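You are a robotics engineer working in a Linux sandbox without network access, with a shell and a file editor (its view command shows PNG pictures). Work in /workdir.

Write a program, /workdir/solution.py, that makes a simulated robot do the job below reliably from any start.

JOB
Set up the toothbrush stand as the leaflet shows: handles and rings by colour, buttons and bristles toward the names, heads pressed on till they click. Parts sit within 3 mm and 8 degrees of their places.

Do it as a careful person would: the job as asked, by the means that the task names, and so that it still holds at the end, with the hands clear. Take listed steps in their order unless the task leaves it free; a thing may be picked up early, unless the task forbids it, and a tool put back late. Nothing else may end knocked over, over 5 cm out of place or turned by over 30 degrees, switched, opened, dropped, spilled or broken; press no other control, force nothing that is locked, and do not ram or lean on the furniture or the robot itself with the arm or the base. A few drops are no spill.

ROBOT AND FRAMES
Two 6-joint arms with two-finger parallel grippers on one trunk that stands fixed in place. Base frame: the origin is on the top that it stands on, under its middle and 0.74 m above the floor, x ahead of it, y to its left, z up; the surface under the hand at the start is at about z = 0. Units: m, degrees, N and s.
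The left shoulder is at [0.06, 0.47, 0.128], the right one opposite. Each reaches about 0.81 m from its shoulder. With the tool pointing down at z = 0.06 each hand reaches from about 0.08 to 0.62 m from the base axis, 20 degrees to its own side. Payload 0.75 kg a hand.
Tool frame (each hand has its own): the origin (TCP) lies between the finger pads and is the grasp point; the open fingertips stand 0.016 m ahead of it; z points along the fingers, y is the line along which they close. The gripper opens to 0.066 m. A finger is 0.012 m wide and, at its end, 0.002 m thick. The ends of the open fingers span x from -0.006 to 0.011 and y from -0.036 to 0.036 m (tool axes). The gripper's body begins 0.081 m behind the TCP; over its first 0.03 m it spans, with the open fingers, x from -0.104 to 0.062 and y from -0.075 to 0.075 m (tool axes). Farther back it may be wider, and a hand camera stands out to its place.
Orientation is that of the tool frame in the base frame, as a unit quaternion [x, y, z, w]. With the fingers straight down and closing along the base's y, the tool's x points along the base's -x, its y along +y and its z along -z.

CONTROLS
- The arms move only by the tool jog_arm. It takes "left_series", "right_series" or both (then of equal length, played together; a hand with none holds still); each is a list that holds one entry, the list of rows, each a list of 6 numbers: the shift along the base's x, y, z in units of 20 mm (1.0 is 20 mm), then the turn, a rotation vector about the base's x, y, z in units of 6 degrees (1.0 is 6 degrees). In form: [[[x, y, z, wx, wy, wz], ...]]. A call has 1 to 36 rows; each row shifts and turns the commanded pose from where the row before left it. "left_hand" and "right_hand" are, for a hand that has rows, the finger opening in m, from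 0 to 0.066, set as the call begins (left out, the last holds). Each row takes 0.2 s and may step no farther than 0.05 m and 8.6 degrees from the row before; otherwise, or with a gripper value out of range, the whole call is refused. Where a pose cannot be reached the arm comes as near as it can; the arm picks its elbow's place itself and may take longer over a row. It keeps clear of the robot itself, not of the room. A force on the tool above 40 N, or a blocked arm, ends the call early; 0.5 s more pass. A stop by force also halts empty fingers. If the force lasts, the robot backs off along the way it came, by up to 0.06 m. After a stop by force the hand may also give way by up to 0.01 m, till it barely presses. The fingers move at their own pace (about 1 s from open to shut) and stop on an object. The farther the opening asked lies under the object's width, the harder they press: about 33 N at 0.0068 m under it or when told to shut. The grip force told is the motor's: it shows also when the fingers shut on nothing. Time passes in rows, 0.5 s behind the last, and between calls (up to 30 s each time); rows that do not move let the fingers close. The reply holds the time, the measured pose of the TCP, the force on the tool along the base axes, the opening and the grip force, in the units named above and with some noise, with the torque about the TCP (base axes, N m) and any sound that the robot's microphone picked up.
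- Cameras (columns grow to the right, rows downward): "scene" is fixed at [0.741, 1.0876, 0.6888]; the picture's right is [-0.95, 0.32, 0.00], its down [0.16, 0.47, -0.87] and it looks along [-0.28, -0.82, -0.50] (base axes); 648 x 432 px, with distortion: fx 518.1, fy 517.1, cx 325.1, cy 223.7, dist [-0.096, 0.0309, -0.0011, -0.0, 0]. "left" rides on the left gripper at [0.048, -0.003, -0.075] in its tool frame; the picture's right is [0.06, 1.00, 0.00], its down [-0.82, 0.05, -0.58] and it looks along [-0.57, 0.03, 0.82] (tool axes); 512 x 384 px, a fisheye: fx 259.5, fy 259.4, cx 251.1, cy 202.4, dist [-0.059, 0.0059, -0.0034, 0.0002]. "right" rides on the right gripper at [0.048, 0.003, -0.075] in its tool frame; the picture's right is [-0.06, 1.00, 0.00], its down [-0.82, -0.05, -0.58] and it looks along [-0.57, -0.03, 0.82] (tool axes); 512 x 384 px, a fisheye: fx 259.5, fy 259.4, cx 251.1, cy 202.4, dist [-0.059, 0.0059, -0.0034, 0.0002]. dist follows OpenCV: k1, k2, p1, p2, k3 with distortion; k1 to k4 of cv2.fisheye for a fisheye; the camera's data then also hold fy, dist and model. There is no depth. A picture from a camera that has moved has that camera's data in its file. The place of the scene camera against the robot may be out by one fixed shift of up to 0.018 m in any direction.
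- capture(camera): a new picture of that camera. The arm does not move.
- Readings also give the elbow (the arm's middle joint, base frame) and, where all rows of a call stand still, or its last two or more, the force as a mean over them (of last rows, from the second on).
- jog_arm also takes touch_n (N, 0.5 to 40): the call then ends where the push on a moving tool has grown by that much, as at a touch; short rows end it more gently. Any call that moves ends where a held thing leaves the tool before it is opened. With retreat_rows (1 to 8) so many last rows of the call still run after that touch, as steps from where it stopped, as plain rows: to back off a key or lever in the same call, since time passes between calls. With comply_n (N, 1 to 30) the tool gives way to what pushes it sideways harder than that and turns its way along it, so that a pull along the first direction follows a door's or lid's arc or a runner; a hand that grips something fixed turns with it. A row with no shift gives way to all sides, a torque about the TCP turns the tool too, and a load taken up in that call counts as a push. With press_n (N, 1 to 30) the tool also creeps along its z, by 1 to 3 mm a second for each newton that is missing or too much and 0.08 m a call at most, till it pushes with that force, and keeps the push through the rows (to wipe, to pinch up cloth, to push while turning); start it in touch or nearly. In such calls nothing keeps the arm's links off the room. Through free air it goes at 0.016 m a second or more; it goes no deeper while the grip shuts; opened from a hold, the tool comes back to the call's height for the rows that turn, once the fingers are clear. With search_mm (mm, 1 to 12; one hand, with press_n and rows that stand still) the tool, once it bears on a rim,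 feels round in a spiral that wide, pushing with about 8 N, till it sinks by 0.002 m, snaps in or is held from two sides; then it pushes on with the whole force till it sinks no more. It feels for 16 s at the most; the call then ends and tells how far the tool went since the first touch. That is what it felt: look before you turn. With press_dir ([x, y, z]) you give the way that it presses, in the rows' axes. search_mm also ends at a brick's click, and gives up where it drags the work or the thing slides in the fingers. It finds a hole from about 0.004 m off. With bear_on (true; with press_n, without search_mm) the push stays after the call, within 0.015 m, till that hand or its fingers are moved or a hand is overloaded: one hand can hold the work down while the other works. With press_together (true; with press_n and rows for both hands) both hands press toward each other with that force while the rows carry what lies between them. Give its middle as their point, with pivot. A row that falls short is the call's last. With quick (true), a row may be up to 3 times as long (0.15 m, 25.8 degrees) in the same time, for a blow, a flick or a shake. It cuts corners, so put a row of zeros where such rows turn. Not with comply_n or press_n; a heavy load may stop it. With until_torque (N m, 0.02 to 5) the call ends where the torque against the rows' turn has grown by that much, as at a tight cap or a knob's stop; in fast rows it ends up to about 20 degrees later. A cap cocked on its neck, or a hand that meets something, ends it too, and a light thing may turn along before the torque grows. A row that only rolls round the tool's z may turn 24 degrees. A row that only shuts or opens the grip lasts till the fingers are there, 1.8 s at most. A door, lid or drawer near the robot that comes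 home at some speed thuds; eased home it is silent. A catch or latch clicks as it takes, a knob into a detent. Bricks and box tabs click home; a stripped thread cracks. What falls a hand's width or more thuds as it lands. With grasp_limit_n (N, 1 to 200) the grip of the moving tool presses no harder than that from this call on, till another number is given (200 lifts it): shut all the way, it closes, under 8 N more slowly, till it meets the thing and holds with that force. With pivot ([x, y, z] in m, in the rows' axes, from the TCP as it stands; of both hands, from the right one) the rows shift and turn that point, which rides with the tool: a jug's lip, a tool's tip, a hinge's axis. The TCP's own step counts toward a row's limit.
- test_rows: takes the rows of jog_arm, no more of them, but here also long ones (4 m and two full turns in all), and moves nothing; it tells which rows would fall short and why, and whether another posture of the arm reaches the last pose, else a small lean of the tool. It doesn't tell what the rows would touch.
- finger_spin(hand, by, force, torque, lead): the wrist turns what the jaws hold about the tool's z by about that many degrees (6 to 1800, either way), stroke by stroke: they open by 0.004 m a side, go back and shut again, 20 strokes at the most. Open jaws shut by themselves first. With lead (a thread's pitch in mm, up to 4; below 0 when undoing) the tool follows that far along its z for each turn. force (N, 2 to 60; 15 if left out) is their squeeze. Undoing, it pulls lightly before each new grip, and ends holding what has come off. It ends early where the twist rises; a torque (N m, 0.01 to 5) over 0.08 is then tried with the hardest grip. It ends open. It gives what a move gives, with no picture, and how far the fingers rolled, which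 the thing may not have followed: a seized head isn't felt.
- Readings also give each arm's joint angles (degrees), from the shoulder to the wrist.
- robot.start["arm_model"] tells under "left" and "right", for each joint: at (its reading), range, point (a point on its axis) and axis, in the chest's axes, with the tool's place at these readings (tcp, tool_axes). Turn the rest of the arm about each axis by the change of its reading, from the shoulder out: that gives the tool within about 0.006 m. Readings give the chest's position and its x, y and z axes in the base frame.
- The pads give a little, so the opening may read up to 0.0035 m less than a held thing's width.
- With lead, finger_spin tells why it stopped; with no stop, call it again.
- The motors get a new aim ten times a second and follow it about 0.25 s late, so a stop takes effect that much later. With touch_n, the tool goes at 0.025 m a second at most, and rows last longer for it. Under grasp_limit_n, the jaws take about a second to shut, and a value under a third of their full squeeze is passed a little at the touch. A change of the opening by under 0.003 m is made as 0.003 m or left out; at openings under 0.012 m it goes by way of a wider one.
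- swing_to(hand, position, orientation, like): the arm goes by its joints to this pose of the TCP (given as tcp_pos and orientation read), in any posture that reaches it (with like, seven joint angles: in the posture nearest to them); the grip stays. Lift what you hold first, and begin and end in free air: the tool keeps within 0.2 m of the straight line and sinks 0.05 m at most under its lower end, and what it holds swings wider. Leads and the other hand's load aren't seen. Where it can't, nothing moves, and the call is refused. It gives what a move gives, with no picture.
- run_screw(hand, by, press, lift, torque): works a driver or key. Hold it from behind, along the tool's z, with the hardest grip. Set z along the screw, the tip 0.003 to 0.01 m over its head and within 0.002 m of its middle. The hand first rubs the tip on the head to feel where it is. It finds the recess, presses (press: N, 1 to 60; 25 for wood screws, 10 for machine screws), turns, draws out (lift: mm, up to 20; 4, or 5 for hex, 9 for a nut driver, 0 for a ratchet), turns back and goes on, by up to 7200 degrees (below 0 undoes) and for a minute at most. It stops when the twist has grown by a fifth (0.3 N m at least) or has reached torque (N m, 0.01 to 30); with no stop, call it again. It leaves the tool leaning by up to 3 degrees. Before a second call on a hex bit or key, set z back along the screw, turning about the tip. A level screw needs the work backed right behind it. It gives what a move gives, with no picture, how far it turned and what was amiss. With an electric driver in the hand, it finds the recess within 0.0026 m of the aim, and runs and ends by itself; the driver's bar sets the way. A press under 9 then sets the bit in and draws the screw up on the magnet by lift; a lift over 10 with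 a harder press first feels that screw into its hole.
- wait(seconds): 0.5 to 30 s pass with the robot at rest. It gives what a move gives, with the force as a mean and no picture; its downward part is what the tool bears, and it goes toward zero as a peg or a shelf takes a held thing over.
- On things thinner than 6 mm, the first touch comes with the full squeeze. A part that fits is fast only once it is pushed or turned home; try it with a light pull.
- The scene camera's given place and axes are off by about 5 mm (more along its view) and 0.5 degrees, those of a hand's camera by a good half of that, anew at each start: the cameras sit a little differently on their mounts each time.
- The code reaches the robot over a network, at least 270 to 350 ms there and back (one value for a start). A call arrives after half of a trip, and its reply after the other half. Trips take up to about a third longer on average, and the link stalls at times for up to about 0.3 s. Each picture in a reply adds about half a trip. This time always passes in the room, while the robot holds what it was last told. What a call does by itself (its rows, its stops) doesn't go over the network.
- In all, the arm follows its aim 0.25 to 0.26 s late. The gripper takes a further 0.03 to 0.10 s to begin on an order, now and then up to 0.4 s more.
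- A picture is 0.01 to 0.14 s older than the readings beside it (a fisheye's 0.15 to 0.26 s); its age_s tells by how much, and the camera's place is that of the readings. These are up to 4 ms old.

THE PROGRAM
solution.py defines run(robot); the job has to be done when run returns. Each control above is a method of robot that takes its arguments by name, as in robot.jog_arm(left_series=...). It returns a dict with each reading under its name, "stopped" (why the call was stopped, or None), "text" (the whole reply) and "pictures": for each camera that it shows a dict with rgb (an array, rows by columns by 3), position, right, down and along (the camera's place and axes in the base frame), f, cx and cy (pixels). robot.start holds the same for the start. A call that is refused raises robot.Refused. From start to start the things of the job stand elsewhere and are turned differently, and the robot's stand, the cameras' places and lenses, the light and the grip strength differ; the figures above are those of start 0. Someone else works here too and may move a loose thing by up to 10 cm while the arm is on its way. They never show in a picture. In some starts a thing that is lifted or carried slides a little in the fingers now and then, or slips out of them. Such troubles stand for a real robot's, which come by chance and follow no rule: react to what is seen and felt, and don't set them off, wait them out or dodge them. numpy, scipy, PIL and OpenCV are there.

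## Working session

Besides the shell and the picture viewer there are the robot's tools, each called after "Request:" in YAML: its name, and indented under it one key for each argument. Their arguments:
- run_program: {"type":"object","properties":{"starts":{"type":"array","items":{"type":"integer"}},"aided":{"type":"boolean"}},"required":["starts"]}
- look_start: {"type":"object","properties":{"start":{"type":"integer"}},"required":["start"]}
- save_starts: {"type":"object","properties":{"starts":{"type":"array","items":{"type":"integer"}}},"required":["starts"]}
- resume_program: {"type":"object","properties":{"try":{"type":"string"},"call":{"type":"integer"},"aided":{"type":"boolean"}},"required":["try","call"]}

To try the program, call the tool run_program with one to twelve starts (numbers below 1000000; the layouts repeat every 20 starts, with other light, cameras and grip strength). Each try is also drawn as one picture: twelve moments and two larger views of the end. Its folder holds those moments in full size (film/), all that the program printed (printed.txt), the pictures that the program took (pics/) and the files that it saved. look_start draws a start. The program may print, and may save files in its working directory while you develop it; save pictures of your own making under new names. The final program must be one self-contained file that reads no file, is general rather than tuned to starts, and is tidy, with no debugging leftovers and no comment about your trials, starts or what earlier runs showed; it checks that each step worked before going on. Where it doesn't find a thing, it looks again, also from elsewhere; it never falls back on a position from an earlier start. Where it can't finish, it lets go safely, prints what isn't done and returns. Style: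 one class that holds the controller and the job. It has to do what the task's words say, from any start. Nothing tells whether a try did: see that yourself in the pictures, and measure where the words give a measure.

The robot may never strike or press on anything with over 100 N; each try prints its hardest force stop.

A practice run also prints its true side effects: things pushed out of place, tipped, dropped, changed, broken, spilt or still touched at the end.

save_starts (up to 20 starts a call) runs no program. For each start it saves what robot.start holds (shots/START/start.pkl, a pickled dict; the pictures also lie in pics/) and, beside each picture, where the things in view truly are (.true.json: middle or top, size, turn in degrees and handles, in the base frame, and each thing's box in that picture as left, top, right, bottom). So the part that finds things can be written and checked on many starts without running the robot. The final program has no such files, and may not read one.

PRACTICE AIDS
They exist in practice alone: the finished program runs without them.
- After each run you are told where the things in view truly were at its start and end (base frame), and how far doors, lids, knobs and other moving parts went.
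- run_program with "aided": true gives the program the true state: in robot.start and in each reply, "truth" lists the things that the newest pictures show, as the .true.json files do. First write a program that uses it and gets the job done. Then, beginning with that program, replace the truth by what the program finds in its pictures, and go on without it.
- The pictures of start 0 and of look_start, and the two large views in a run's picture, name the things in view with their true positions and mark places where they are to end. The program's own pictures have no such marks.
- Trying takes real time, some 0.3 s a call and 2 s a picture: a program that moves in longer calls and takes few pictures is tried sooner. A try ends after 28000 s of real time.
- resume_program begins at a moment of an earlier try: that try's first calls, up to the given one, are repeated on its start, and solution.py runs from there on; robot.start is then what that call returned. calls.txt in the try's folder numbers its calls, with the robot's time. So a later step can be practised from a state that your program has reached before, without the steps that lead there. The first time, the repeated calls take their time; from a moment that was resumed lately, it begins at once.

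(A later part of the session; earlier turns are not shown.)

```bash
cd /workdir && sed -n 118,156p src/30_filter.py; cat src/50_motion.py src/55_looking.py
```

```text
        ties = np.zeros((len(self.covariance), 6))
        for rider in [thing] if thing.hand else self.riders(thing):
            ties[rider.slot] = lever(rider.T[:3, 3] - (PAD if thing.hand else thing.T[:3, 3])) * spread
        self.covariance += ties @ ties.T
        thing.steady = 0

    def correct(self, H, miss):
        """Takes in measurements that are scaled to a spread of one."""
        PH = self.covariance @ H.T
        gain = np.linalg.solve(H @ PH + np.eye(len(miss)), PH.T).T
        step = gain @ miss
        self.covariance = self.covariance - gain @ PH.T
        self.covariance = (self.covariance + self.covariance.T) / 2
        for owner in (*self.arms.values(), self.scene):
            owner.error = owner.error + step[owner.slot]
        for thing in self.things:
            thing.T = nudged(thing.T, step[thing.slot])

    def joint_error(self, hand, q):
        error = self.arms[hand].error
        total = error[OFFSETS].copy()
        total[FLEXING] += error[FLEX] * self.flex_load(hand, q)
        return total

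    @staticmethod
    def flex_load(hand, q):
        return weight_torque(hand, q)[FLEXING] - [8.0, 4.3, 0.0]

    def true_joints(self, hand, q=None):
        q = self.arms[hand].q if q is None else q
        return q + self.joint_error(hand, q)

    def tool(self, hand, q=None):
        """Where the tool truly is, now or at the joint readings q."""
        return nudged(forward(hand, self.true_joints(hand, q)), self.arms[hand].error[WANDER])

    def tool_slope(self, hand, q=None):
        """How the tool's true pose changes with the filter's state."""
        arm = self.arms[hand]

    # ------------------------------------------------------------ keeping clear

    def distances(self, hand, points, skip=(), skim=np.inf, beside=PARKED):
        """How far points are from the table, all on it and the other arm in the posture beside.

        A flat top more than skim under a point does not count.
        """
        balls = [POST_BALLS, np.vstack(self.robot_balls(OTHER[hand], beside, OPEN)) + [0, 0, 0, 0.01]]
        height = points[..., 2]
        room = np.where(height > skim, 1, height)
        for thing in self.things:
            if thing in skip or any(one.hand == hand for one in [thing] + self.bases(thing)):
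                continue
            if thing.kind in SLABS:
                size = SLABS[thing.kind]
                room = np.minimum(room, np.where(height - size[2] > skim, 1, box_distance(points, thing.T, size * [0.5, 0.5, 1])))
            elif thing.kind == 'leaflet':
                room = np.minimum(room, solid_distance(points, carry(thing.T, LEAFLET_BULK)) - 0.005)
            if thing.kind in PART_BALLS or thing.kind == 'board':
                balls.append(self.balls_of(thing))
        return np.minimum(room, ball_distance(points, np.vstack(balls)))

    def clearance(self, hand, q, opening, load=None, skip=(), grasping=False, beside=PARKED):
        """The least distance from the arm in postures q to anything else.

        load is (kind, pose in the tool's frame) of what it carries. When grasping, the fingertips
        may skim the table and the slabs.
        """
        q = np.atleast_2d(q)
        balls = tool_balls(opening)
        if load:
            balls = np.vstack([balls, np.c_[carry(load[1], PART_BALLS[load[0]][:, :3]), PART_BALLS[load[0]][:, 3]]])
        tool, (upper, fore) = carry(forward(hand, q), balls[:, :3]), arm_balls(hand, q)
        points = np.concatenate([tool, upper, fore], 1)
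        radii = np.r_[balls[:, 3], np.full(points.shape[1] - len(balls), LINK_RADIUS)]
        skim = np.where(grasping & (radii < 0.007), radii - 0.002, np.inf)
        from_base = np.linalg.norm(points[..., :2] - SHOULDER[hand][:2], axis=-1)
        ends = np.minimum(points[..., 1] - self.table[0, 1], self.table[1, 1] - points[..., 1]) + self.overhang
        unseen = np.where((from_base > 0.15) & (self.ceiling > 0), points[..., 2] - self.ceiling, 1)
        room = np.min([self.distances(hand, points, skip, skim, beside), ends, unseen], 0)
        # The robot guards against meeting itself by its own readings, and with a margin.
        read = carry(forward(hand, q - self.arms[hand].error[OFFSETS]), balls[:, :3])
        upper_arm = np.linalg.norm(tool[:, :, None] - upper[:, None], axis=-1).min(-1) - LINK_RADIUS
        itself = np.minimum(upper_arm, base_distance(read - SHOULDER[hand] * [1, 1, 0])) - 0.019
        room[:, :len(balls)] = np.minimum(room[:, :len(balls)], itself)
        return np.nan_to_num((room - radii).min(1), nan=-1)

    def ease(self, hand, q):
        """How far postures are from the joints' ends, from singular ones and from those that the robot has declined."""
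        barred = np.min([np.abs(q - one).max(-1) - 8 * DEG for one in self.arms[hand].barred + [np.inf]], 0)
        q = q - self.arms[hand].error[OFFSETS]
        low = np.maximum(JOINT_RANGE[0] + 6 * DEG, np.array([-180, -180, 24, -180, 14, -180]) * DEG)
        high = JOINT_RANGE[1] - np.array([6, 5, 8, 6, 7, 6]) * DEG
        out = about(1, q[..., 1])[..., 0, :] @ UPPER_ARM + FOREARM * np.sin(q[..., 1] + q[..., 2])
        return np.nan_to_num(np.min([np.minimum(q - low, high - q).min(-1), (out - 0.1) / FOREARM, barred], 0), nan=-1)

    def load_of(self, hand):
        thing = self.arms[hand].load
        return (thing.kind, thing.T) if thing else None

    def route(self, hand, goal):
        """Postures that lead from here to the posture goal through free air; the way that it came is one choice."""
        start, weights = self.true_joints(hand), np.array([0.5, 0.5, 0.35, 0.12, 0.15, 0.06])

        def room(q):
            return self.clearance(hand, q, self.arms[hand].opening, self.load_of(hand), beside=self.arms[OTHER[hand]].q)

        def through(corners):
            legs = [np.linspace(a, b, int(np.linalg.norm((b - a) * weights) / 0.012) + 2)[1:]
                    for a, b in zip([start] + corners, corners + [goal])]
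            return np.vstack(legs)

        def shortfall(path):
            gone = np.cumsum(np.linalg.norm(np.diff(np.vstack([start, path]), axis=0) * weights, axis=1))
            wanted = np.minimum(np.minimum(ends[0] - 0.003 + 0.15 * gone, ends[1] - 0.003 + 0.15 * (gone[-1] - gone)), 0.03)
            return max((wanted - room(path)).max(), min(least_ease, 0) - 2 * DEG - self.ease(hand, path).min())

        def raised(q, lift):
            for inward in (0, 0.4, 0.8, 1.2):
                T = forward(hand, q)
                back = unit((SHOULDER[hand] - T[:3, 3]) * [1, 1, 0])
                above = backward(hand, shifted(T, lift * (UP + inward * back)))
                if self.ease(hand, above) > -3 * DEG:
                    return [above]
            return []

        options = [raised(start, a) * (a > 0) + raised(goal, b) * (b > 0) for a, b in (
            (0, 0), (0.05, 0), (0, 0.05), (0.05, 0.05), (0.12, 0.05), (0.05, 0.12), (0.12, 0.12), (0.2, 0.1),
            (0.1, 0.2), (0.2, 0.2), (0.28, 0.28))]
        trail = self.arms[hand].trail
        options += [trail[::-1][:n] + raised(goal, 0.1) for n in range(2, len(trail) + 1)]
        random, ends, least_ease = self.random, room([start, goal]), self.ease(hand, np.array([start, goal])).min() - DEG
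        for _ in range(150):
            middle = start + (goal - start) * random.uniform(0, 1, 6)
            middle[1:3] = random.uniform([-50, 45], [15, 100]) * DEG
            middle[4] = random.uniform(30, 100) * DEG
            options.append(raised(start, random.uniform(0.02, 0.15)) + [middle] + raised(goal, random.uniform(0.02, 0.15)))
        best = (0.012, None, None)
        for corners in options:
            path = through(corners)
            lacking = shortfall(path)
            if lacking < best[0] and room(path).min() > min(0.006, ends.min() - 0.004):
                best = (lacking, path, corners)
            if best[0] <= 0:
                break
        if best[1] is None:
            raise Setback(f'no free way for the {hand} arm')
        trail[:] = (trail + [start] + best[2] + [goal])[-16:]
        return best[1]

    # ------------------------------------------------------------ moving

    @staticmethod
    def friction(hand, q):
        """Half the band within which each joint's command may move without moving the joint."""
        return FRICTION + FRICTION_PER_LOAD * np.abs(weight_torque(hand, q))

    def send(self, hand, aims, pace=0.04, rest=2, **options):
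        """Plays commanded poses as rows, no row longer than pace."""
        arm, rows = self.arms[hand], []
        for aim in aims:
            d = gap(arm.aim, aim)
            n = int(max(np.linalg.norm(d[:3]) / pace, np.linalg.norm(d[3:]) / (8 * DEG))) + 1
            rows += [(d / n / np.array([0.02] * 3 + [6 * DEG] * 3)).tolist()] * n
            arm.aim = aim
        rows += [[0.0] * 6] * rest
        for i in range(0, len(rows), 36):
            try:
                self.take_reading(self.robot.jog_arm(**{hand + '_series': [rows[i:i + 36]]}, **options))
            except self.robot.Refused as refusal:
                self.guess_aim(hand)
                raise Setback(f'a move was refused: {refusal}')
            stopped = self.reading['stopped']
            if stopped:
                self.guess_aim(hand)
                arm.aim = self.read_pose(hand)
                self.overhang -= 0.015 * ('arm on something' in stopped and abs(self.reading[hand + '_elbow'][1]) > 0.5)
                raise Setback(f'the {hand} arm was stopped: {stopped}')
            if 'out of reach' in self.reading['text']:
                arm.barred = arm.barred[-5:] + [self.posture_for(hand, arm.aim)] * (len(rows) > rest)
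                self.guess_aim(hand)
                raise Setback(f'the {hand} arm fell short')
            if self.has_dropped(hand):
                raise Setback(f'the {arm.load.name} slipped out')

    def guess_aim(self, hand):
        """Takes the commanded pose to be the one that holds the arm where it is, and learns its lag anew."""
        arm = self.arms[hand]
        arm.aim = forward(hand, arm.q - SAG * weight_torque(hand, arm.q))
        arm.lag, arm.doubt = np.tile([0.0, 1.0], (6, 1)), np.tile(np.diag([DEG ** 2, 0.3 ** 2]), (6, 1, 1))

    def has_dropped(self, hand):
        arm = self.arms[hand]
        return bool(arm.load) and (arm.opening < 0.003 or 'left the tool' in str(self.reading['stopped']))

    def follow(self, hand, path, pace=0.04, touching=False, push=np.zeros(6), **options):
        """Leads the joints along true postures, making up for their sag and their friction.

        push holds further torques for the joints. Unless the tool is touching something, what the
        joints then fall short by is learnt for the next move.
        """
        arm = self.arms[hand]
        before = last = arm.q
        way, aims = np.zeros(6), []
        for true in path:
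            q = true - self.joint_error(hand, true)
            moving = np.abs(q - last) > 0.02 * DEG
            way, last = np.where(moving, np.sign(q - last), way), np.where(moving, q, last)
            friction = self.friction(hand, q)
            lead = arm.lag[:, 0] + arm.lag[:, 1] * friction * way + SAG * (push - weight_torque(hand, q))
            aims.append(forward(hand, q + lead))
        self.send(hand, aims, pace, **options)
        if not touching:
            short, moved = q - arm.q, arm.q - before
            if np.abs(short).max() > 8 * DEG:
                self.guess_aim(hand)
                raise Setback(f'the {hand} arm did not arrive')
            slipped = np.sign(moved) * ((way == 0) & (np.abs(moved) > 0.3 * DEG))
            slope = np.c_[np.abs(way + slipped), friction * (way + slipped)]
            arm.doubt += np.diag([0.012 * np.abs(moved).max() + 0.03 * DEG, 0.02]) ** 2
            spread = np.einsum('jab,jb->ja', arm.doubt, slope)
            gain = spread / ((spread * slope).sum(1) + self.scatter(hand, q) ** 2)[:, None]
            arm.lag = arm.lag + gain * (short - arm.lag[:, 1] * friction * slipped)[:, None]
            arm.doubt -= gain[:, :, None] * spread[:, None]

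    def scatter(self, hand, q):
        """How far from its aim each joint comes to rest by chance."""
        return 0.08 * DEG + 0.2 * self.friction(hand, q)

    def posture_for(self, hand, T):
        """The true posture near the present one that puts the tool at T."""
        return joints_near(hand, nudged(T, -self.arms[hand].error[WANDER]), self.true_joints(hand))

    def line(self, hand, T, point=PAD, step=0.004, force=0.0, **options):
        """Moves the tool straight to T, there to push down with the given force.

        Each joint that moves adds scatter, so those that would help less than that in bringing the
        given point of the tool to its place are held still.
        """
        here, start = self.tool(hand), self.true_joints(hand)
        d = gap(here, T)
        n = int(max(np.linalg.norm(d[:3]) / step, np.linalg.norm(d[3:]) / (2 * DEG))) + 1
        parts = np.r_[0.1, np.arange(1, n + 1)] / n if n > 1 else np.ones(1)
        path = np.array([self.posture_for(hand, nudged(here, d * part)) for part in parts])
        J = lever(T[:3, :3] @ point) @ jacobian(hand, path[-1])
        matters = J * np.array([1, 1, 0.3, 0.03, 0.03, 0.02])[:, None]
        noise = np.square(matters * self.scatter(hand, start)).sum(0)
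        options_of_joints = []
        for used in JOINT_SETS:
            change = (start - path[-1]) * ~used
            change[used] = np.linalg.lstsq(matters[:, used], -matters @ change, rcond=None)[0]
            options_of_joints.append((np.square(matters @ change).sum() + noise[used].sum(), used, change))
        _, used, change = min(options_of_joints, key=lambda option: option[0])
        path = np.where(used, path + parts[:, None] * change, start)
        self.follow(hand, path, push=-force * J[2], **options)

    def miss(self, hand, T, point=PAD):
        """How far the given point of the tool is from where it is at pose T."""
        return carry(self.tool(hand), point) - carry(T, point)

    def settle(self, hand, T, point=PAD, tolerance=0.0004, tries=4):
        """Brings the tool to T, till the given point of it is over its place within tolerance."""
        arm = self.arms[hand]
        lag, held_up = arm.lag, True
        for attempt in range(tries):
            off = np.linalg.norm(self.miss(hand, T, point) * [1, 1, 0.3])
            if off < tolerance * (1 + attempt / tries) and np.linalg.norm(gap(self.tool(hand), T)[3:]) < 1.5 * DEG:
                return
            self.line(hand, T, point)
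            held_up &= self.miss(hand, T, point)[2] > 0.004
        if held_up:
            arm.lag = lag
            raise Setback(f'something is in the {hand} hand\'s way')

    def travel(self, hand, T):
        goal = backward(hand, T)
        if self.ease(hand, goal) < -4.5 * DEG:
            raise Setback(f'out of the {hand} arm\'s reach')
        self.go_to_posture(hand, goal)

    def go_to_posture(self, hand, goal):
        path = self.route(hand, goal)
        keep = np.unique(np.r_[np.arange(1, len(path), 2), len(path) - 2, len(path) - 1].clip(0))
        self.follow(hand, path[keep], rest=3)

    def fingers(self, hand, opening, force=200):
        self.send(hand, [], rest=6, grasp_limit_n=force, **{hand + '_hand': float(np.clip(opening, 0, OPEN))})

    # ------------------------------------------------------------ choosing where to look from

    def sight(self, hand, cameras, points, skip=()):
        """Which of the points the hand's camera would see from each of these poses."""
        view = self.arms[hand].view
        self.aim_view(view)
        mask, load = self.hand_mask(view, self.arms[hand].opening), self.load_of(hand)
        if load:
            balls = PART_BALLS[load[0]]
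            self.draw_balls(mask, view, np.c_[carry(view.T @ inverse(self.mount(hand)) @ load[1], balls[:, :3]), balls[:, 3]])
        clear = cv2.erode(1 - mask.astype(np.float32), np.ones((25, 25)), borderValue=0)
        seen = sample(clear, pixels(view, carry(inverse(cameras), points))) > 0.5
        i, j = np.nonzero(seen)
        toward = cameras[i, :3, 3] - points[j]
        far, gone = np.linalg.norm(toward, axis=1), np.full(len(i), 0.004)
        for _ in range(12 if len(i) else 0):
            room = self.distances(hand, points[j] + toward * (gone / far)[:, None], skip)
            seen[i, j] &= room > 0
            gone = np.minimum(gone + np.maximum(room, 0.006), far)
        return seen

    def viewpoint(self, hand, points, span, near=None, views=(), skip=(), normals=None):
        """A posture from which the camera sees the points well, and otherwise than in views.

        It is close to the posture near, if one is given, and faces the points' normals, if they have any.
        """
        n, random, mount = 4500, self.random, self.mount(hand)
        home = self.true_joints(hand) if near is None else near
        R = hand_axes(random.uniform(-np.pi, np.pi, n), random.uniform(-35, 65, n) * DEG) @ about(0, random.normal(0, 0.2, n))
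        R[::4] = Rotation.from_rotvec(random.normal(0, 0.2, (len(R[::4]), 3))).as_matrix() @ forward(hand, home)[:3, :3]
        ray = unit(np.c_[random.uniform(-0.5, 0.5, n), random.uniform(-0.55, -0.15, n), np.ones(n)]) @ mount[:3, :3].T
        reach = np.einsum('nij,nj->ni', R, mount[:3, 3] + ray * random.uniform(*span, (n, 1)))
        aimed = random.integers(len(points), size=n)
        tools = pose(points[aimed] - reach, R)
        cameras, q = tools @ mount, backward(hand, tools)
        toward = cameras[:, None, :3, 3] - points
        worth = np.exp(-(0.3 if near is None else 1) * np.linalg.norm((q - home) * [1, 1, 1, 0.6, 0.6, 0.3], axis=1))
        worth = worth[:, None] / (0.1 + np.linalg.norm(toward, axis=-1))
        toward = unit(toward)
        if normals is not None:
            worth = worth * np.clip((toward * normals).sum(-1) - 0.6, 0, 0.35)
        for view in views:
            shown = sample(1 - view.blocked.astype(np.float32), project(view, points)) > 0.5
            worth = worth * (1 - 0.8 * shown * np.maximum((toward * unit(view.T[:3, 3] - points)).sum(-1), 0) ** 4)
        order = np.flatnonzero((self.ease(hand, q) > 0) & (worth.sum(1) > 0))
        order = order[np.argsort(-worth[order].sum(1) * random.uniform(0.4, 1, len(order)))][:400]
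        if len(order):
            order = order[self.clearance(hand, q[order], self.arms[hand].opening, self.load_of(hand)) > 0.02][:60]
        if not len(order):
            return None
        worth = (worth[order] * self.sight(hand, cameras[order], points, skip)).sum(1)
        return q[order[worth.argmax()]] if worth.max() > 0 else None

    def look(self, hand, points, span, **wishes):
        """Goes to a good viewpoint and takes a picture; None where there is none."""
        q = self.viewpoint(hand, points, span, **wishes)
        if q is None:
            return None
        self.park(OTHER[hand])
        self.go_to_posture(hand, q)
        return self.capture(hand)

    def park(self, hand):
        if np.abs(self.true_joints(hand) - PARKED).max() > 5 * DEG:
            self.go_to_posture(hand, PARKED)

    def rise(self, hand, height):
        """Lifts the tool straight up to this height, leaning it outward as far as its reach asks."""
        tool = self.tool(hand)
        axis = np.cross(unit((tool[:3, 3] - SHOULDER[hand]) * [1, 1, 0]), UP)
        lifted = [nudged(tool, np.r_[max(height - tool[2, 3], 0) * UP, axis * lean]) for lean in np.arange(0, 50, 5) * DEG]
        ease = self.ease(hand, backward(hand, np.array(lifted)))
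        self.line(hand, lifted[np.minimum(ease, 0).argmax()], step=0.02)

    def table_points(self, spacing, margin=0.03):
        x, y = (np.arange(low + margin, high - margin, spacing) for low, high in self.table.T)
        return np.stack(np.meshgrid(x, y, [0.015]), -1).reshape(-1, 3)
```

```bash
cd /workdir && cat src/57_tracking.py src/60_planning.py
```

```text
    # ------------------------------------------------------------ keeping track of things

    def measure(self, view, thing):
        """Observes a thing; if the view does not fit, tries whether it has slid a little."""
        verdict = self.observe(view, thing)
        if verdict in (FITTED, HIDDEN) or thing.kind == 'leaflet':
            return verdict
        kept = self.covariance.copy(), thing.steady
        slide = SLIDE_IN_HAND if thing.hand else SLIDE_IN_SEAT if thing.base and thing.kind != 'ring' else SLIDE_ON_TABLE
        for scale in (1, 3) + (np.array([5, 0, 5, 0, 6, 0]),) * 3 * bool(thing.hand and verdict == GONE):
            self.loosen(thing, scale * slide)
            if self.observe(view, thing, 0.64 if thing.kind == 'ring' else 0.72) == FITTED:
                return FITTED
        self.covariance, thing.steady = kept
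        return verdict

    def track(self, view, *wanted):
        """Measures the wanted things and all else that a view shows close by; raises a setback if one is gone."""
        eye = view.T[:3, 3]
        far = [np.linalg.norm(self.where(thing)[:3, 3] - eye) / (0.3 if thing.kind in PROFILES else 0.6) for thing in self.things]
        rank = [(not thing.hand, thing.kind not in SLABS, self.is_worn(thing), thing not in wanted, d)
                for thing, d in zip(self.things, far)]
        for i in sorted(range(len(rank)), key=rank.__getitem__):
            thing = self.things[i]
            thing.verdict = HIDDEN
            if thing.lost or any(base.lost or base.hand for base in self.bases(thing)) or (far[i] > 1 and thing not in wanted):
                continue
            urgent = thing in wanted or thing.hand or thing.kind in SLABS
            thing.verdict = (self.see_ring if self.is_worn(thing) else self.measure if urgent else self.observe)(view, thing)
            thing.fits += thing.verdict == FITTED
            if thing.verdict == FITTED or (thing.hand and thing.verdict != GONE):
                self.see_facing(view, thing)
            if thing.verdict == GONE:
                thing.missed += 3 if thing in wanted and not thing.hand and not self.is_worn(thing) else 1
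            elif thing.verdict == FITTED or (thing.verdict == THERE and not thing.hand):
                thing.missed, thing.excused = 0, False
            if thing.missed > 2 and not thing.hand:
                # What it sits on may have been moved, unless the view shows that in its place.
                bases = self.bases(thing)
                thing.excused = bool(bases) and not thing.excused and all(base.verdict != FITTED for base in bases)
                (bases[-1] if thing.excused else thing).lost = view.veto = True
        if view.veto:
            self.views = [kept for kept in self.views if kept.veto]
            raise Setback('something is not where it was')

    @staticmethod
    def is_worn(thing):
        return thing.kind == 'ring' and thing.base is thing.holder

    def see_facing(self, view, thing):
        if thing.kind in FACED and tilt_of(self.where(thing)) < 15 * DEG:
            (self.see_button if thing.kind == 'handle' else self.see_bristles)(view, thing)

    def check(self, hand, *wanted):
        self.track(self.capture(hand), *wanted)

    def features(self, thing):
        """Points of a thing that a view of it should show."""
        if thing.kind == 'stand':
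            return carry(thing.T, np.c_[HOLE_X, np.zeros(5), np.full(5, 0.034)])
        if self.is_worn(thing):
            return self.features(thing.holder)
        return carry(thing.T, np.array([0.35, 0.7, 1.0])[:, None] * LENGTH[thing.kind] * UP)

    def facing_features(self, part):
        """Points and normals of the places where a part may show which way it faces."""
        if part.kind == 'head':
            return carry(part.T, [[0, 0, 0.092], [0, 0, 0.094]]), np.array([UP, UP])
        angles = np.zeros(1) if part.facing else np.arange(0, 360, 45) * DEG
        radial = np.c_[np.sin(angles), -np.cos(angles), 0 * angles]
        return carry(part.T, 0.017 * radial + BUTTON_Z * UP), unit(radial + 0.35 * UP) @ part.T[:3, :3].T

    def hands_for(self, point):
        return sorted(HANDS, key=lambda hand: abs(np.linalg.norm(point - SHOULDER[hand]) - 0.35))

    def study(self, part):
        """Looks at a part from close by, till two views agree on where it is and which way it faces."""
        views, hands = [], self.hands_for(part.T[:3, 3])
        worn, seated = self.is_worn(part), part.base is part.holder
        unsettled = part.kind == 'ring' and not worn
        for attempt in range(12):
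            facing = part.kind in FACED and tilt_of(part.T) < 15 * DEG and part.facing < 2 + seated
            if part.fits > (not worn) and not facing and not unsettled:
                return
            points, normals = self.facing_features(part) if facing and attempt % 4 < 3 else (self.features(part), None)
            view = self.look(hands[attempt // 4 % 2], points, (0.12, 0.2 + 0.01 * attempt), views=views, normals=normals,
                             skip=self.riders(part.holder if worn else part) * (normals is None))
            if view is None:
                continue
            views.append(view)
            self.track(view, part, *[part.holder] * worn)
            if len(views) in (2, 5) and not seated and (unsettled or not part.fits):
                unsettled = False
                if not self.find(part, views):
                    raise Setback(f'the {part.name} is not where it seemed to be')
                part.fits = sum(self.observe(seen, part) == FITTED for seen in views)
            if facing and part.kind == 'head' and not part.facing and len(views) > 1:
                self.face_head(views, part)
        part.fits += seated and not part.missed
        if not part.fits:
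            part.lost = True
            raise Setback(f'the {part.name} cannot be made out')

    def locate(self):
        """Looks for what is lost: round where it was last, then all over the table."""
        for attempt in range(10):
            lost = [thing for thing in self.things if thing.lost and thing not in self.given_up]
            if lost and self.views:
                self.find_all([thing for thing in lost if not any(base in lost for base in self.bases(thing))], self.views)
                lost = [thing for thing in lost if thing.lost]
            self.ceiling = max([HEIGHTS[thing.kind] for thing in lost], default=0)
            if not lost:
                return
            last, points = lost[0].T[:3, 3], self.table_points(0.04)
            close = np.linalg.norm((points - last)[:, :2], axis=1) < 0.1 + 0.04 * attempt
            points = points[close] if attempt < 6 and last[2] > -0.5 and close.any() else self.table_points(0.07)
            for hand in self.hands_for(last)[:1 + (attempt > 1)]:
                view = self.look(hand, points, (0.22, 0.4) if attempt < 4 else (0.3, 0.55), views=self.views)
                if view and not self.stand.lost:
                    self.observe(view, self.stand)
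            if attempt == 2:
                self.capture('scene')
        self.given_up += lost
        self.ceiling = 0

    def survey(self):
        """Lifts the hands, looks the table over from above, and sets both arms by the stand."""
        for hand in HANDS:
            self.fingers(hand, OPEN)
            self.rise(hand, HEIGHTS['leaflet'] + 0.05)
        for hand in HANDS:
            self.park(hand)
            self.fit_fingers(self.capture(hand))
        self.views = []
        self.find_table([self.capture('scene')])
        for attempt in range(6):
            place, score = max((self.search(self.stand, [view]) for view in self.views), key=lambda found: found[1])
            points = self.table_points(0.06)
            points = points[(np.abs(points[:, 1]) < 0.5) & (points[:, 0] > -0.1)]
            if score > FOUND['stand']:
                points = np.vstack([points[np.abs(points[:, 0] - place[0, 3]) < 0.3],
                                    carry(place, np.linspace([-0.16, 0, 0.035], [0.16, 0, 0.035], 40))])
            for hand in HANDS:
                for _ in range(1 if attempt else 3):
                    view = self.look(hand, points, (0.35, 0.6), views=[view for view in self.views if view.name == hand])
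                    if view:
                        self.fit_fingers(view)
            agreed = [view.name for view in self.find_stand(self.views)]
            if all(hand in agreed for hand in HANDS):
                break
        if self.stand.lost:
            raise Setback('the stand cannot be found')
        self.find_table(self.views)
        self.locate()
        heads = [head for head in self.heads if head.base is self.board]
        if sum(carry(inverse(self.board.T), head.T[:3, 3])[0] for head in heads) < 0:
            self.spin(self.board, np.pi, 0)
        for head in heads:
            self.spin(head, yaw_of(self.board.T) - yaw_of(head.T), 10 * DEG)

    def calibrate(self, hand):
        """Looks at the stand from several sides, which tells what is wrong in the arm's readings."""
        views = []
        for _ in range(4):
            view = self.look(hand, self.features(self.stand), (0.16, 0.3), views=views)
            if view:
                views.append(view)
                self.fit_fingers(view)
                self.track(view, self.stand)

    # ------------------------------------------------------------ choosing the hand, the grip and the way

    def goal(self, part):
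        """The pose in which a part sits in its place; buttons and bristles face as the stand does."""
        T = part.holder.T @ pose(part.seat)
        return T @ upright((0, 0, 0), yaw_of(self.stand.T) - yaw_of(T))

    def offset(self, part):
        """Where a part is against its goal: aside, above, its lean and its turn."""
        T = inverse(self.goal(part)) @ self.where(part)
        return np.hypot(T[0, 3], T[1, 3]), T[2, 3], tilt_of(T), yaw_of(T) * (part.kind in FACED)

    def engaged(self, part, slack=0.004):
        """Whether a part is in its hole or on its shaft."""
        aside, above, lean, _ = self.offset(part)
        return aside < slack and above < ENTRY[part.kind] - 0.004 and lean < 12 * DEG

    def merit(self, hand, part, tools, lenience=0.0, most=np.inf):
        """How well a hand can work on a part at these tool poses: up to 1.5, and -9 where it cannot.

        In each row of poses only so many of those within reach are weighed.
        """
        flat = tools.reshape(-1, 4, 4)
        q, above = backward(hand, flat), backward(hand, shifted(flat, HOVER * UP))
        lenience = max(lenience, 3 * DEG * (part.hand == hand or self.setbacks > 2))
        ease = np.minimum(self.ease(hand, q), self.ease(hand, above)) + lenience
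        skip = [part] + (self.riders(part.holder) if part.holder.kind == 'handle' else [])
        merit = np.full(len(flat), -9.0)
        reached = np.atleast_1d(((ease > 0) & (np.abs(q - above).max(1) < 35 * DEG)).reshape(tools.shape[:-2]))
        reached = np.flatnonzero(reached & (reached.cumsum(-1) <= most))
        for chosen in np.array_split(reached, len(reached) // 400 + 1) if len(reached) else ():
            room = self.clearance(hand, np.vstack([q[chosen], above[chosen]]), OPENING[part.kind], skip=skip, grasping=True)
            room = room.reshape(2, -1).min(0)
            merit[chosen] = np.where(room > (-0.001 if lenience else 0.001),
                                     np.clip(room / 0.015, 0, 1) + np.minimum(ease[chosen] / (24 * DEG), 0.5), -9)
        return merit.reshape(tools.shape[:-2])

    def goal_merit(self, hand, part, G):
        """For each grasp: the merit of bringing the part to its goal with it, and that goal."""
        goals = self.goal(part) @ SPINS[:1 if part.kind in FACED else None]
        merit = self.merit(hand, part, goals[:, None] @ G)
        return merit.max(0), goals[merit.argmax(0)]

    def spots(self, part, hand, n=400):
        """Free places on the table where a hand may put a part down for a new grip, and how cramped each is."""
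        points = self.table_points(0.01, 0.06)
        reach = [np.linalg.norm(points - SHOULDER[one], axis=1) for one in HANDS]
        points = points[(reach[HANDS.index(hand)] < 0.74) & (np.min(reach, 0) > 0.2)]
        room = self.distances(hand, points, [part], 0) - PROFILES[part.kind][:, 0].max() - 0.015
        cramped = np.clip(1 - room / 0.06, 0, 1) + 0.5 * ~self.on_table(points, 0.12)
        liking = (room > 0) * np.exp(-cramped - np.linalg.norm(points - self.goal(part)[:3, 3], axis=1) / 0.15)
        chosen = self.random.choice(len(points), n, p=liking / liking.sum())
        return upright(points[chosen] * [1, 1, 0], self.random.uniform(-np.pi, np.pi, n)), cramped[chosen]

    def onward_merit(self, part, spots):
        """For each spot: the merit of the best way to bring the part from there to its goal."""
        G, _, against = grasps(part.kind, np.eye(4))
        best = np.full(len(spots), -9.0)
        for hand in HANDS:
            there = self.goal_merit(hand, part, G)[0]
            chosen = np.argsort(against - there + self.random.uniform(0, 0.5, len(G)))[:np.clip((there > 0).sum(), 1, 200)]
            merit = np.minimum(self.merit(hand, part, spots[:, None] @ G[chosen], most=12), there[chosen])
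            best = np.maximum(best, (merit - against[chosen]).max(1))
        return best

    def starts(self, part):
        """The ways in which a part may be held, hand by hand."""
        if part.hand:
            return [Record(hand=part.hand, T=part.T, G=inverse(part.T)[None], width=[None], against=np.zeros(1), merit=np.ones(1))]
        found = []
        for T in [part.T] + [part.T @ RING_FLIPPED] * int(part.kind == 'ring' and tilt_of(part.T) > 70 * DEG):
            G, width, against = grasps(part.kind, T)
            for hand in HANDS:
                merit = self.merit(hand, part, T @ G)
                ok = merit > 0
                if ok.any():
                    found.append(Record(hand=hand, T=T, G=G[ok], width=width[ok], against=against[ok], merit=merit[ok]))
        return found

    @staticmethod
    def new_plan(start, i, worth, target, seated, final):
        return Record(worth=worth, hand=start.hand, T=start.T, G=start.G[i], width=start.width[i], target=target,
                      seated=seated, final=final)

    def direct_plan(self, part, start, whim=0.0):
        merit, goals = self.goal_merit(start.hand, part, start.G)
        worth = np.sort([merit, start.merit], 0).T @ [0.8, 0.2] - start.against + whim * self.random.random(len(merit))
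        return self.new_plan(start, worth.argmax(), worth.max(), goals[worth.argmax()], True, True)

    def relay_plan(self, part, start, whim, to_goal):
        """The best way to leave a part for a new grip: on the table, or loosely in its seat and turned any way."""
        order = np.argsort(start.against - start.merit + self.random.uniform(0, 0.1 + whim, len(start.G)))
        chosen = order[np.sort(np.unique(start.G[order, 2].round(3), axis=0, return_index=True)[1])]
        G, (spots, cramped) = start.G[chosen], self.spots(part, start.hand)
        seats = self.goal(part) @ SPINS[:None if to_goal and part.kind in FACED else 0]
        spots, cramped = np.vstack([spots, seats]), np.r_[cramped, np.full(len(seats), 0.5)]
        seated = np.arange(len(spots)) >= len(spots) - len(seats)
        targets = spots[:, None] @ leaning(part.kind, G)
        worth = np.minimum(self.merit(start.hand, part, targets @ G, most=8), start.merit[chosen]) - start.against[chosen]
        # A head that is held low on its stem stands poorly by itself.
        cramped = cramped[:, None] + 1.5 * np.outer(~seated, (part.kind == 'head') & (carry(G, PAD)[:, 0, 2] < 0.05))
        picked = np.arange(len(spots)), (worth - 0.4 * cramped).argmax(1)
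        kept = np.argsort(-np.minimum(worth[picked], 0.3) - 0.3 * seated + self.random.uniform(0, 0.3, len(spots)))[:150]
        total = np.minimum(worth[picked][kept], np.maximum(self.onward_merit(part, spots[kept]), -2)) - 0.4 * cramped[picked][kept]
        i = kept[total.argmax()]
        return self.new_plan(start, chosen[picked[1][i]], total.max() - 0.3, targets[picked][i], seated[i], False)

    def plan(self, part, whim=0.0, to_goal=True):
        """The best next move of a part: to its goal, or to where another grip gets it there.

        whim adds chance to the choice, so that what has failed is not simply done again.
        """
        starts = self.starts(part)
        plans = [self.direct_plan(part, start, whim) for start in starts if to_goal and self.is_known(part)]
        for start in starts * 3:
            if any(plan.worth > (0 if part.hand else 0.3) for plan in plans if plan.final or start is starts[0]):
                break
            plans.append(self.relay_plan(part, start, whim, to_goal and self.is_seen(part)))
        best = max(plans, key=lambda plan: plan.worth, default=None)
        if not best or best.worth < -4:
            raise Setback(f'no way to handle the {part.name}')
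        return best

    def pair_heads(self, handles):
        """Gives each loose head that one of these handles to which it is brought most easily."""
        loose = [head for head in self.heads if head.base is not head.holder]
        free = [head.holder for head in loose]
        worth = np.zeros((len(loose), len(free)))
        for row, head in zip(worth, loose):
            starts = [] if head.lost else self.starts(head)
            by_relay = max([(start.merit - start.against).max() for start in starts], default=0) - 1
            for k, head.holder in enumerate(free):
                row[k] = max([self.direct_plan(head, start).worth for start in starts] + [by_relay])
        for i, k in zip(*linear_sum_assignment(worth, maximize=True)):
            loose[i].holder = free[k]
        self.heads.sort(key=lambda head: handles.index(head.holder))
```

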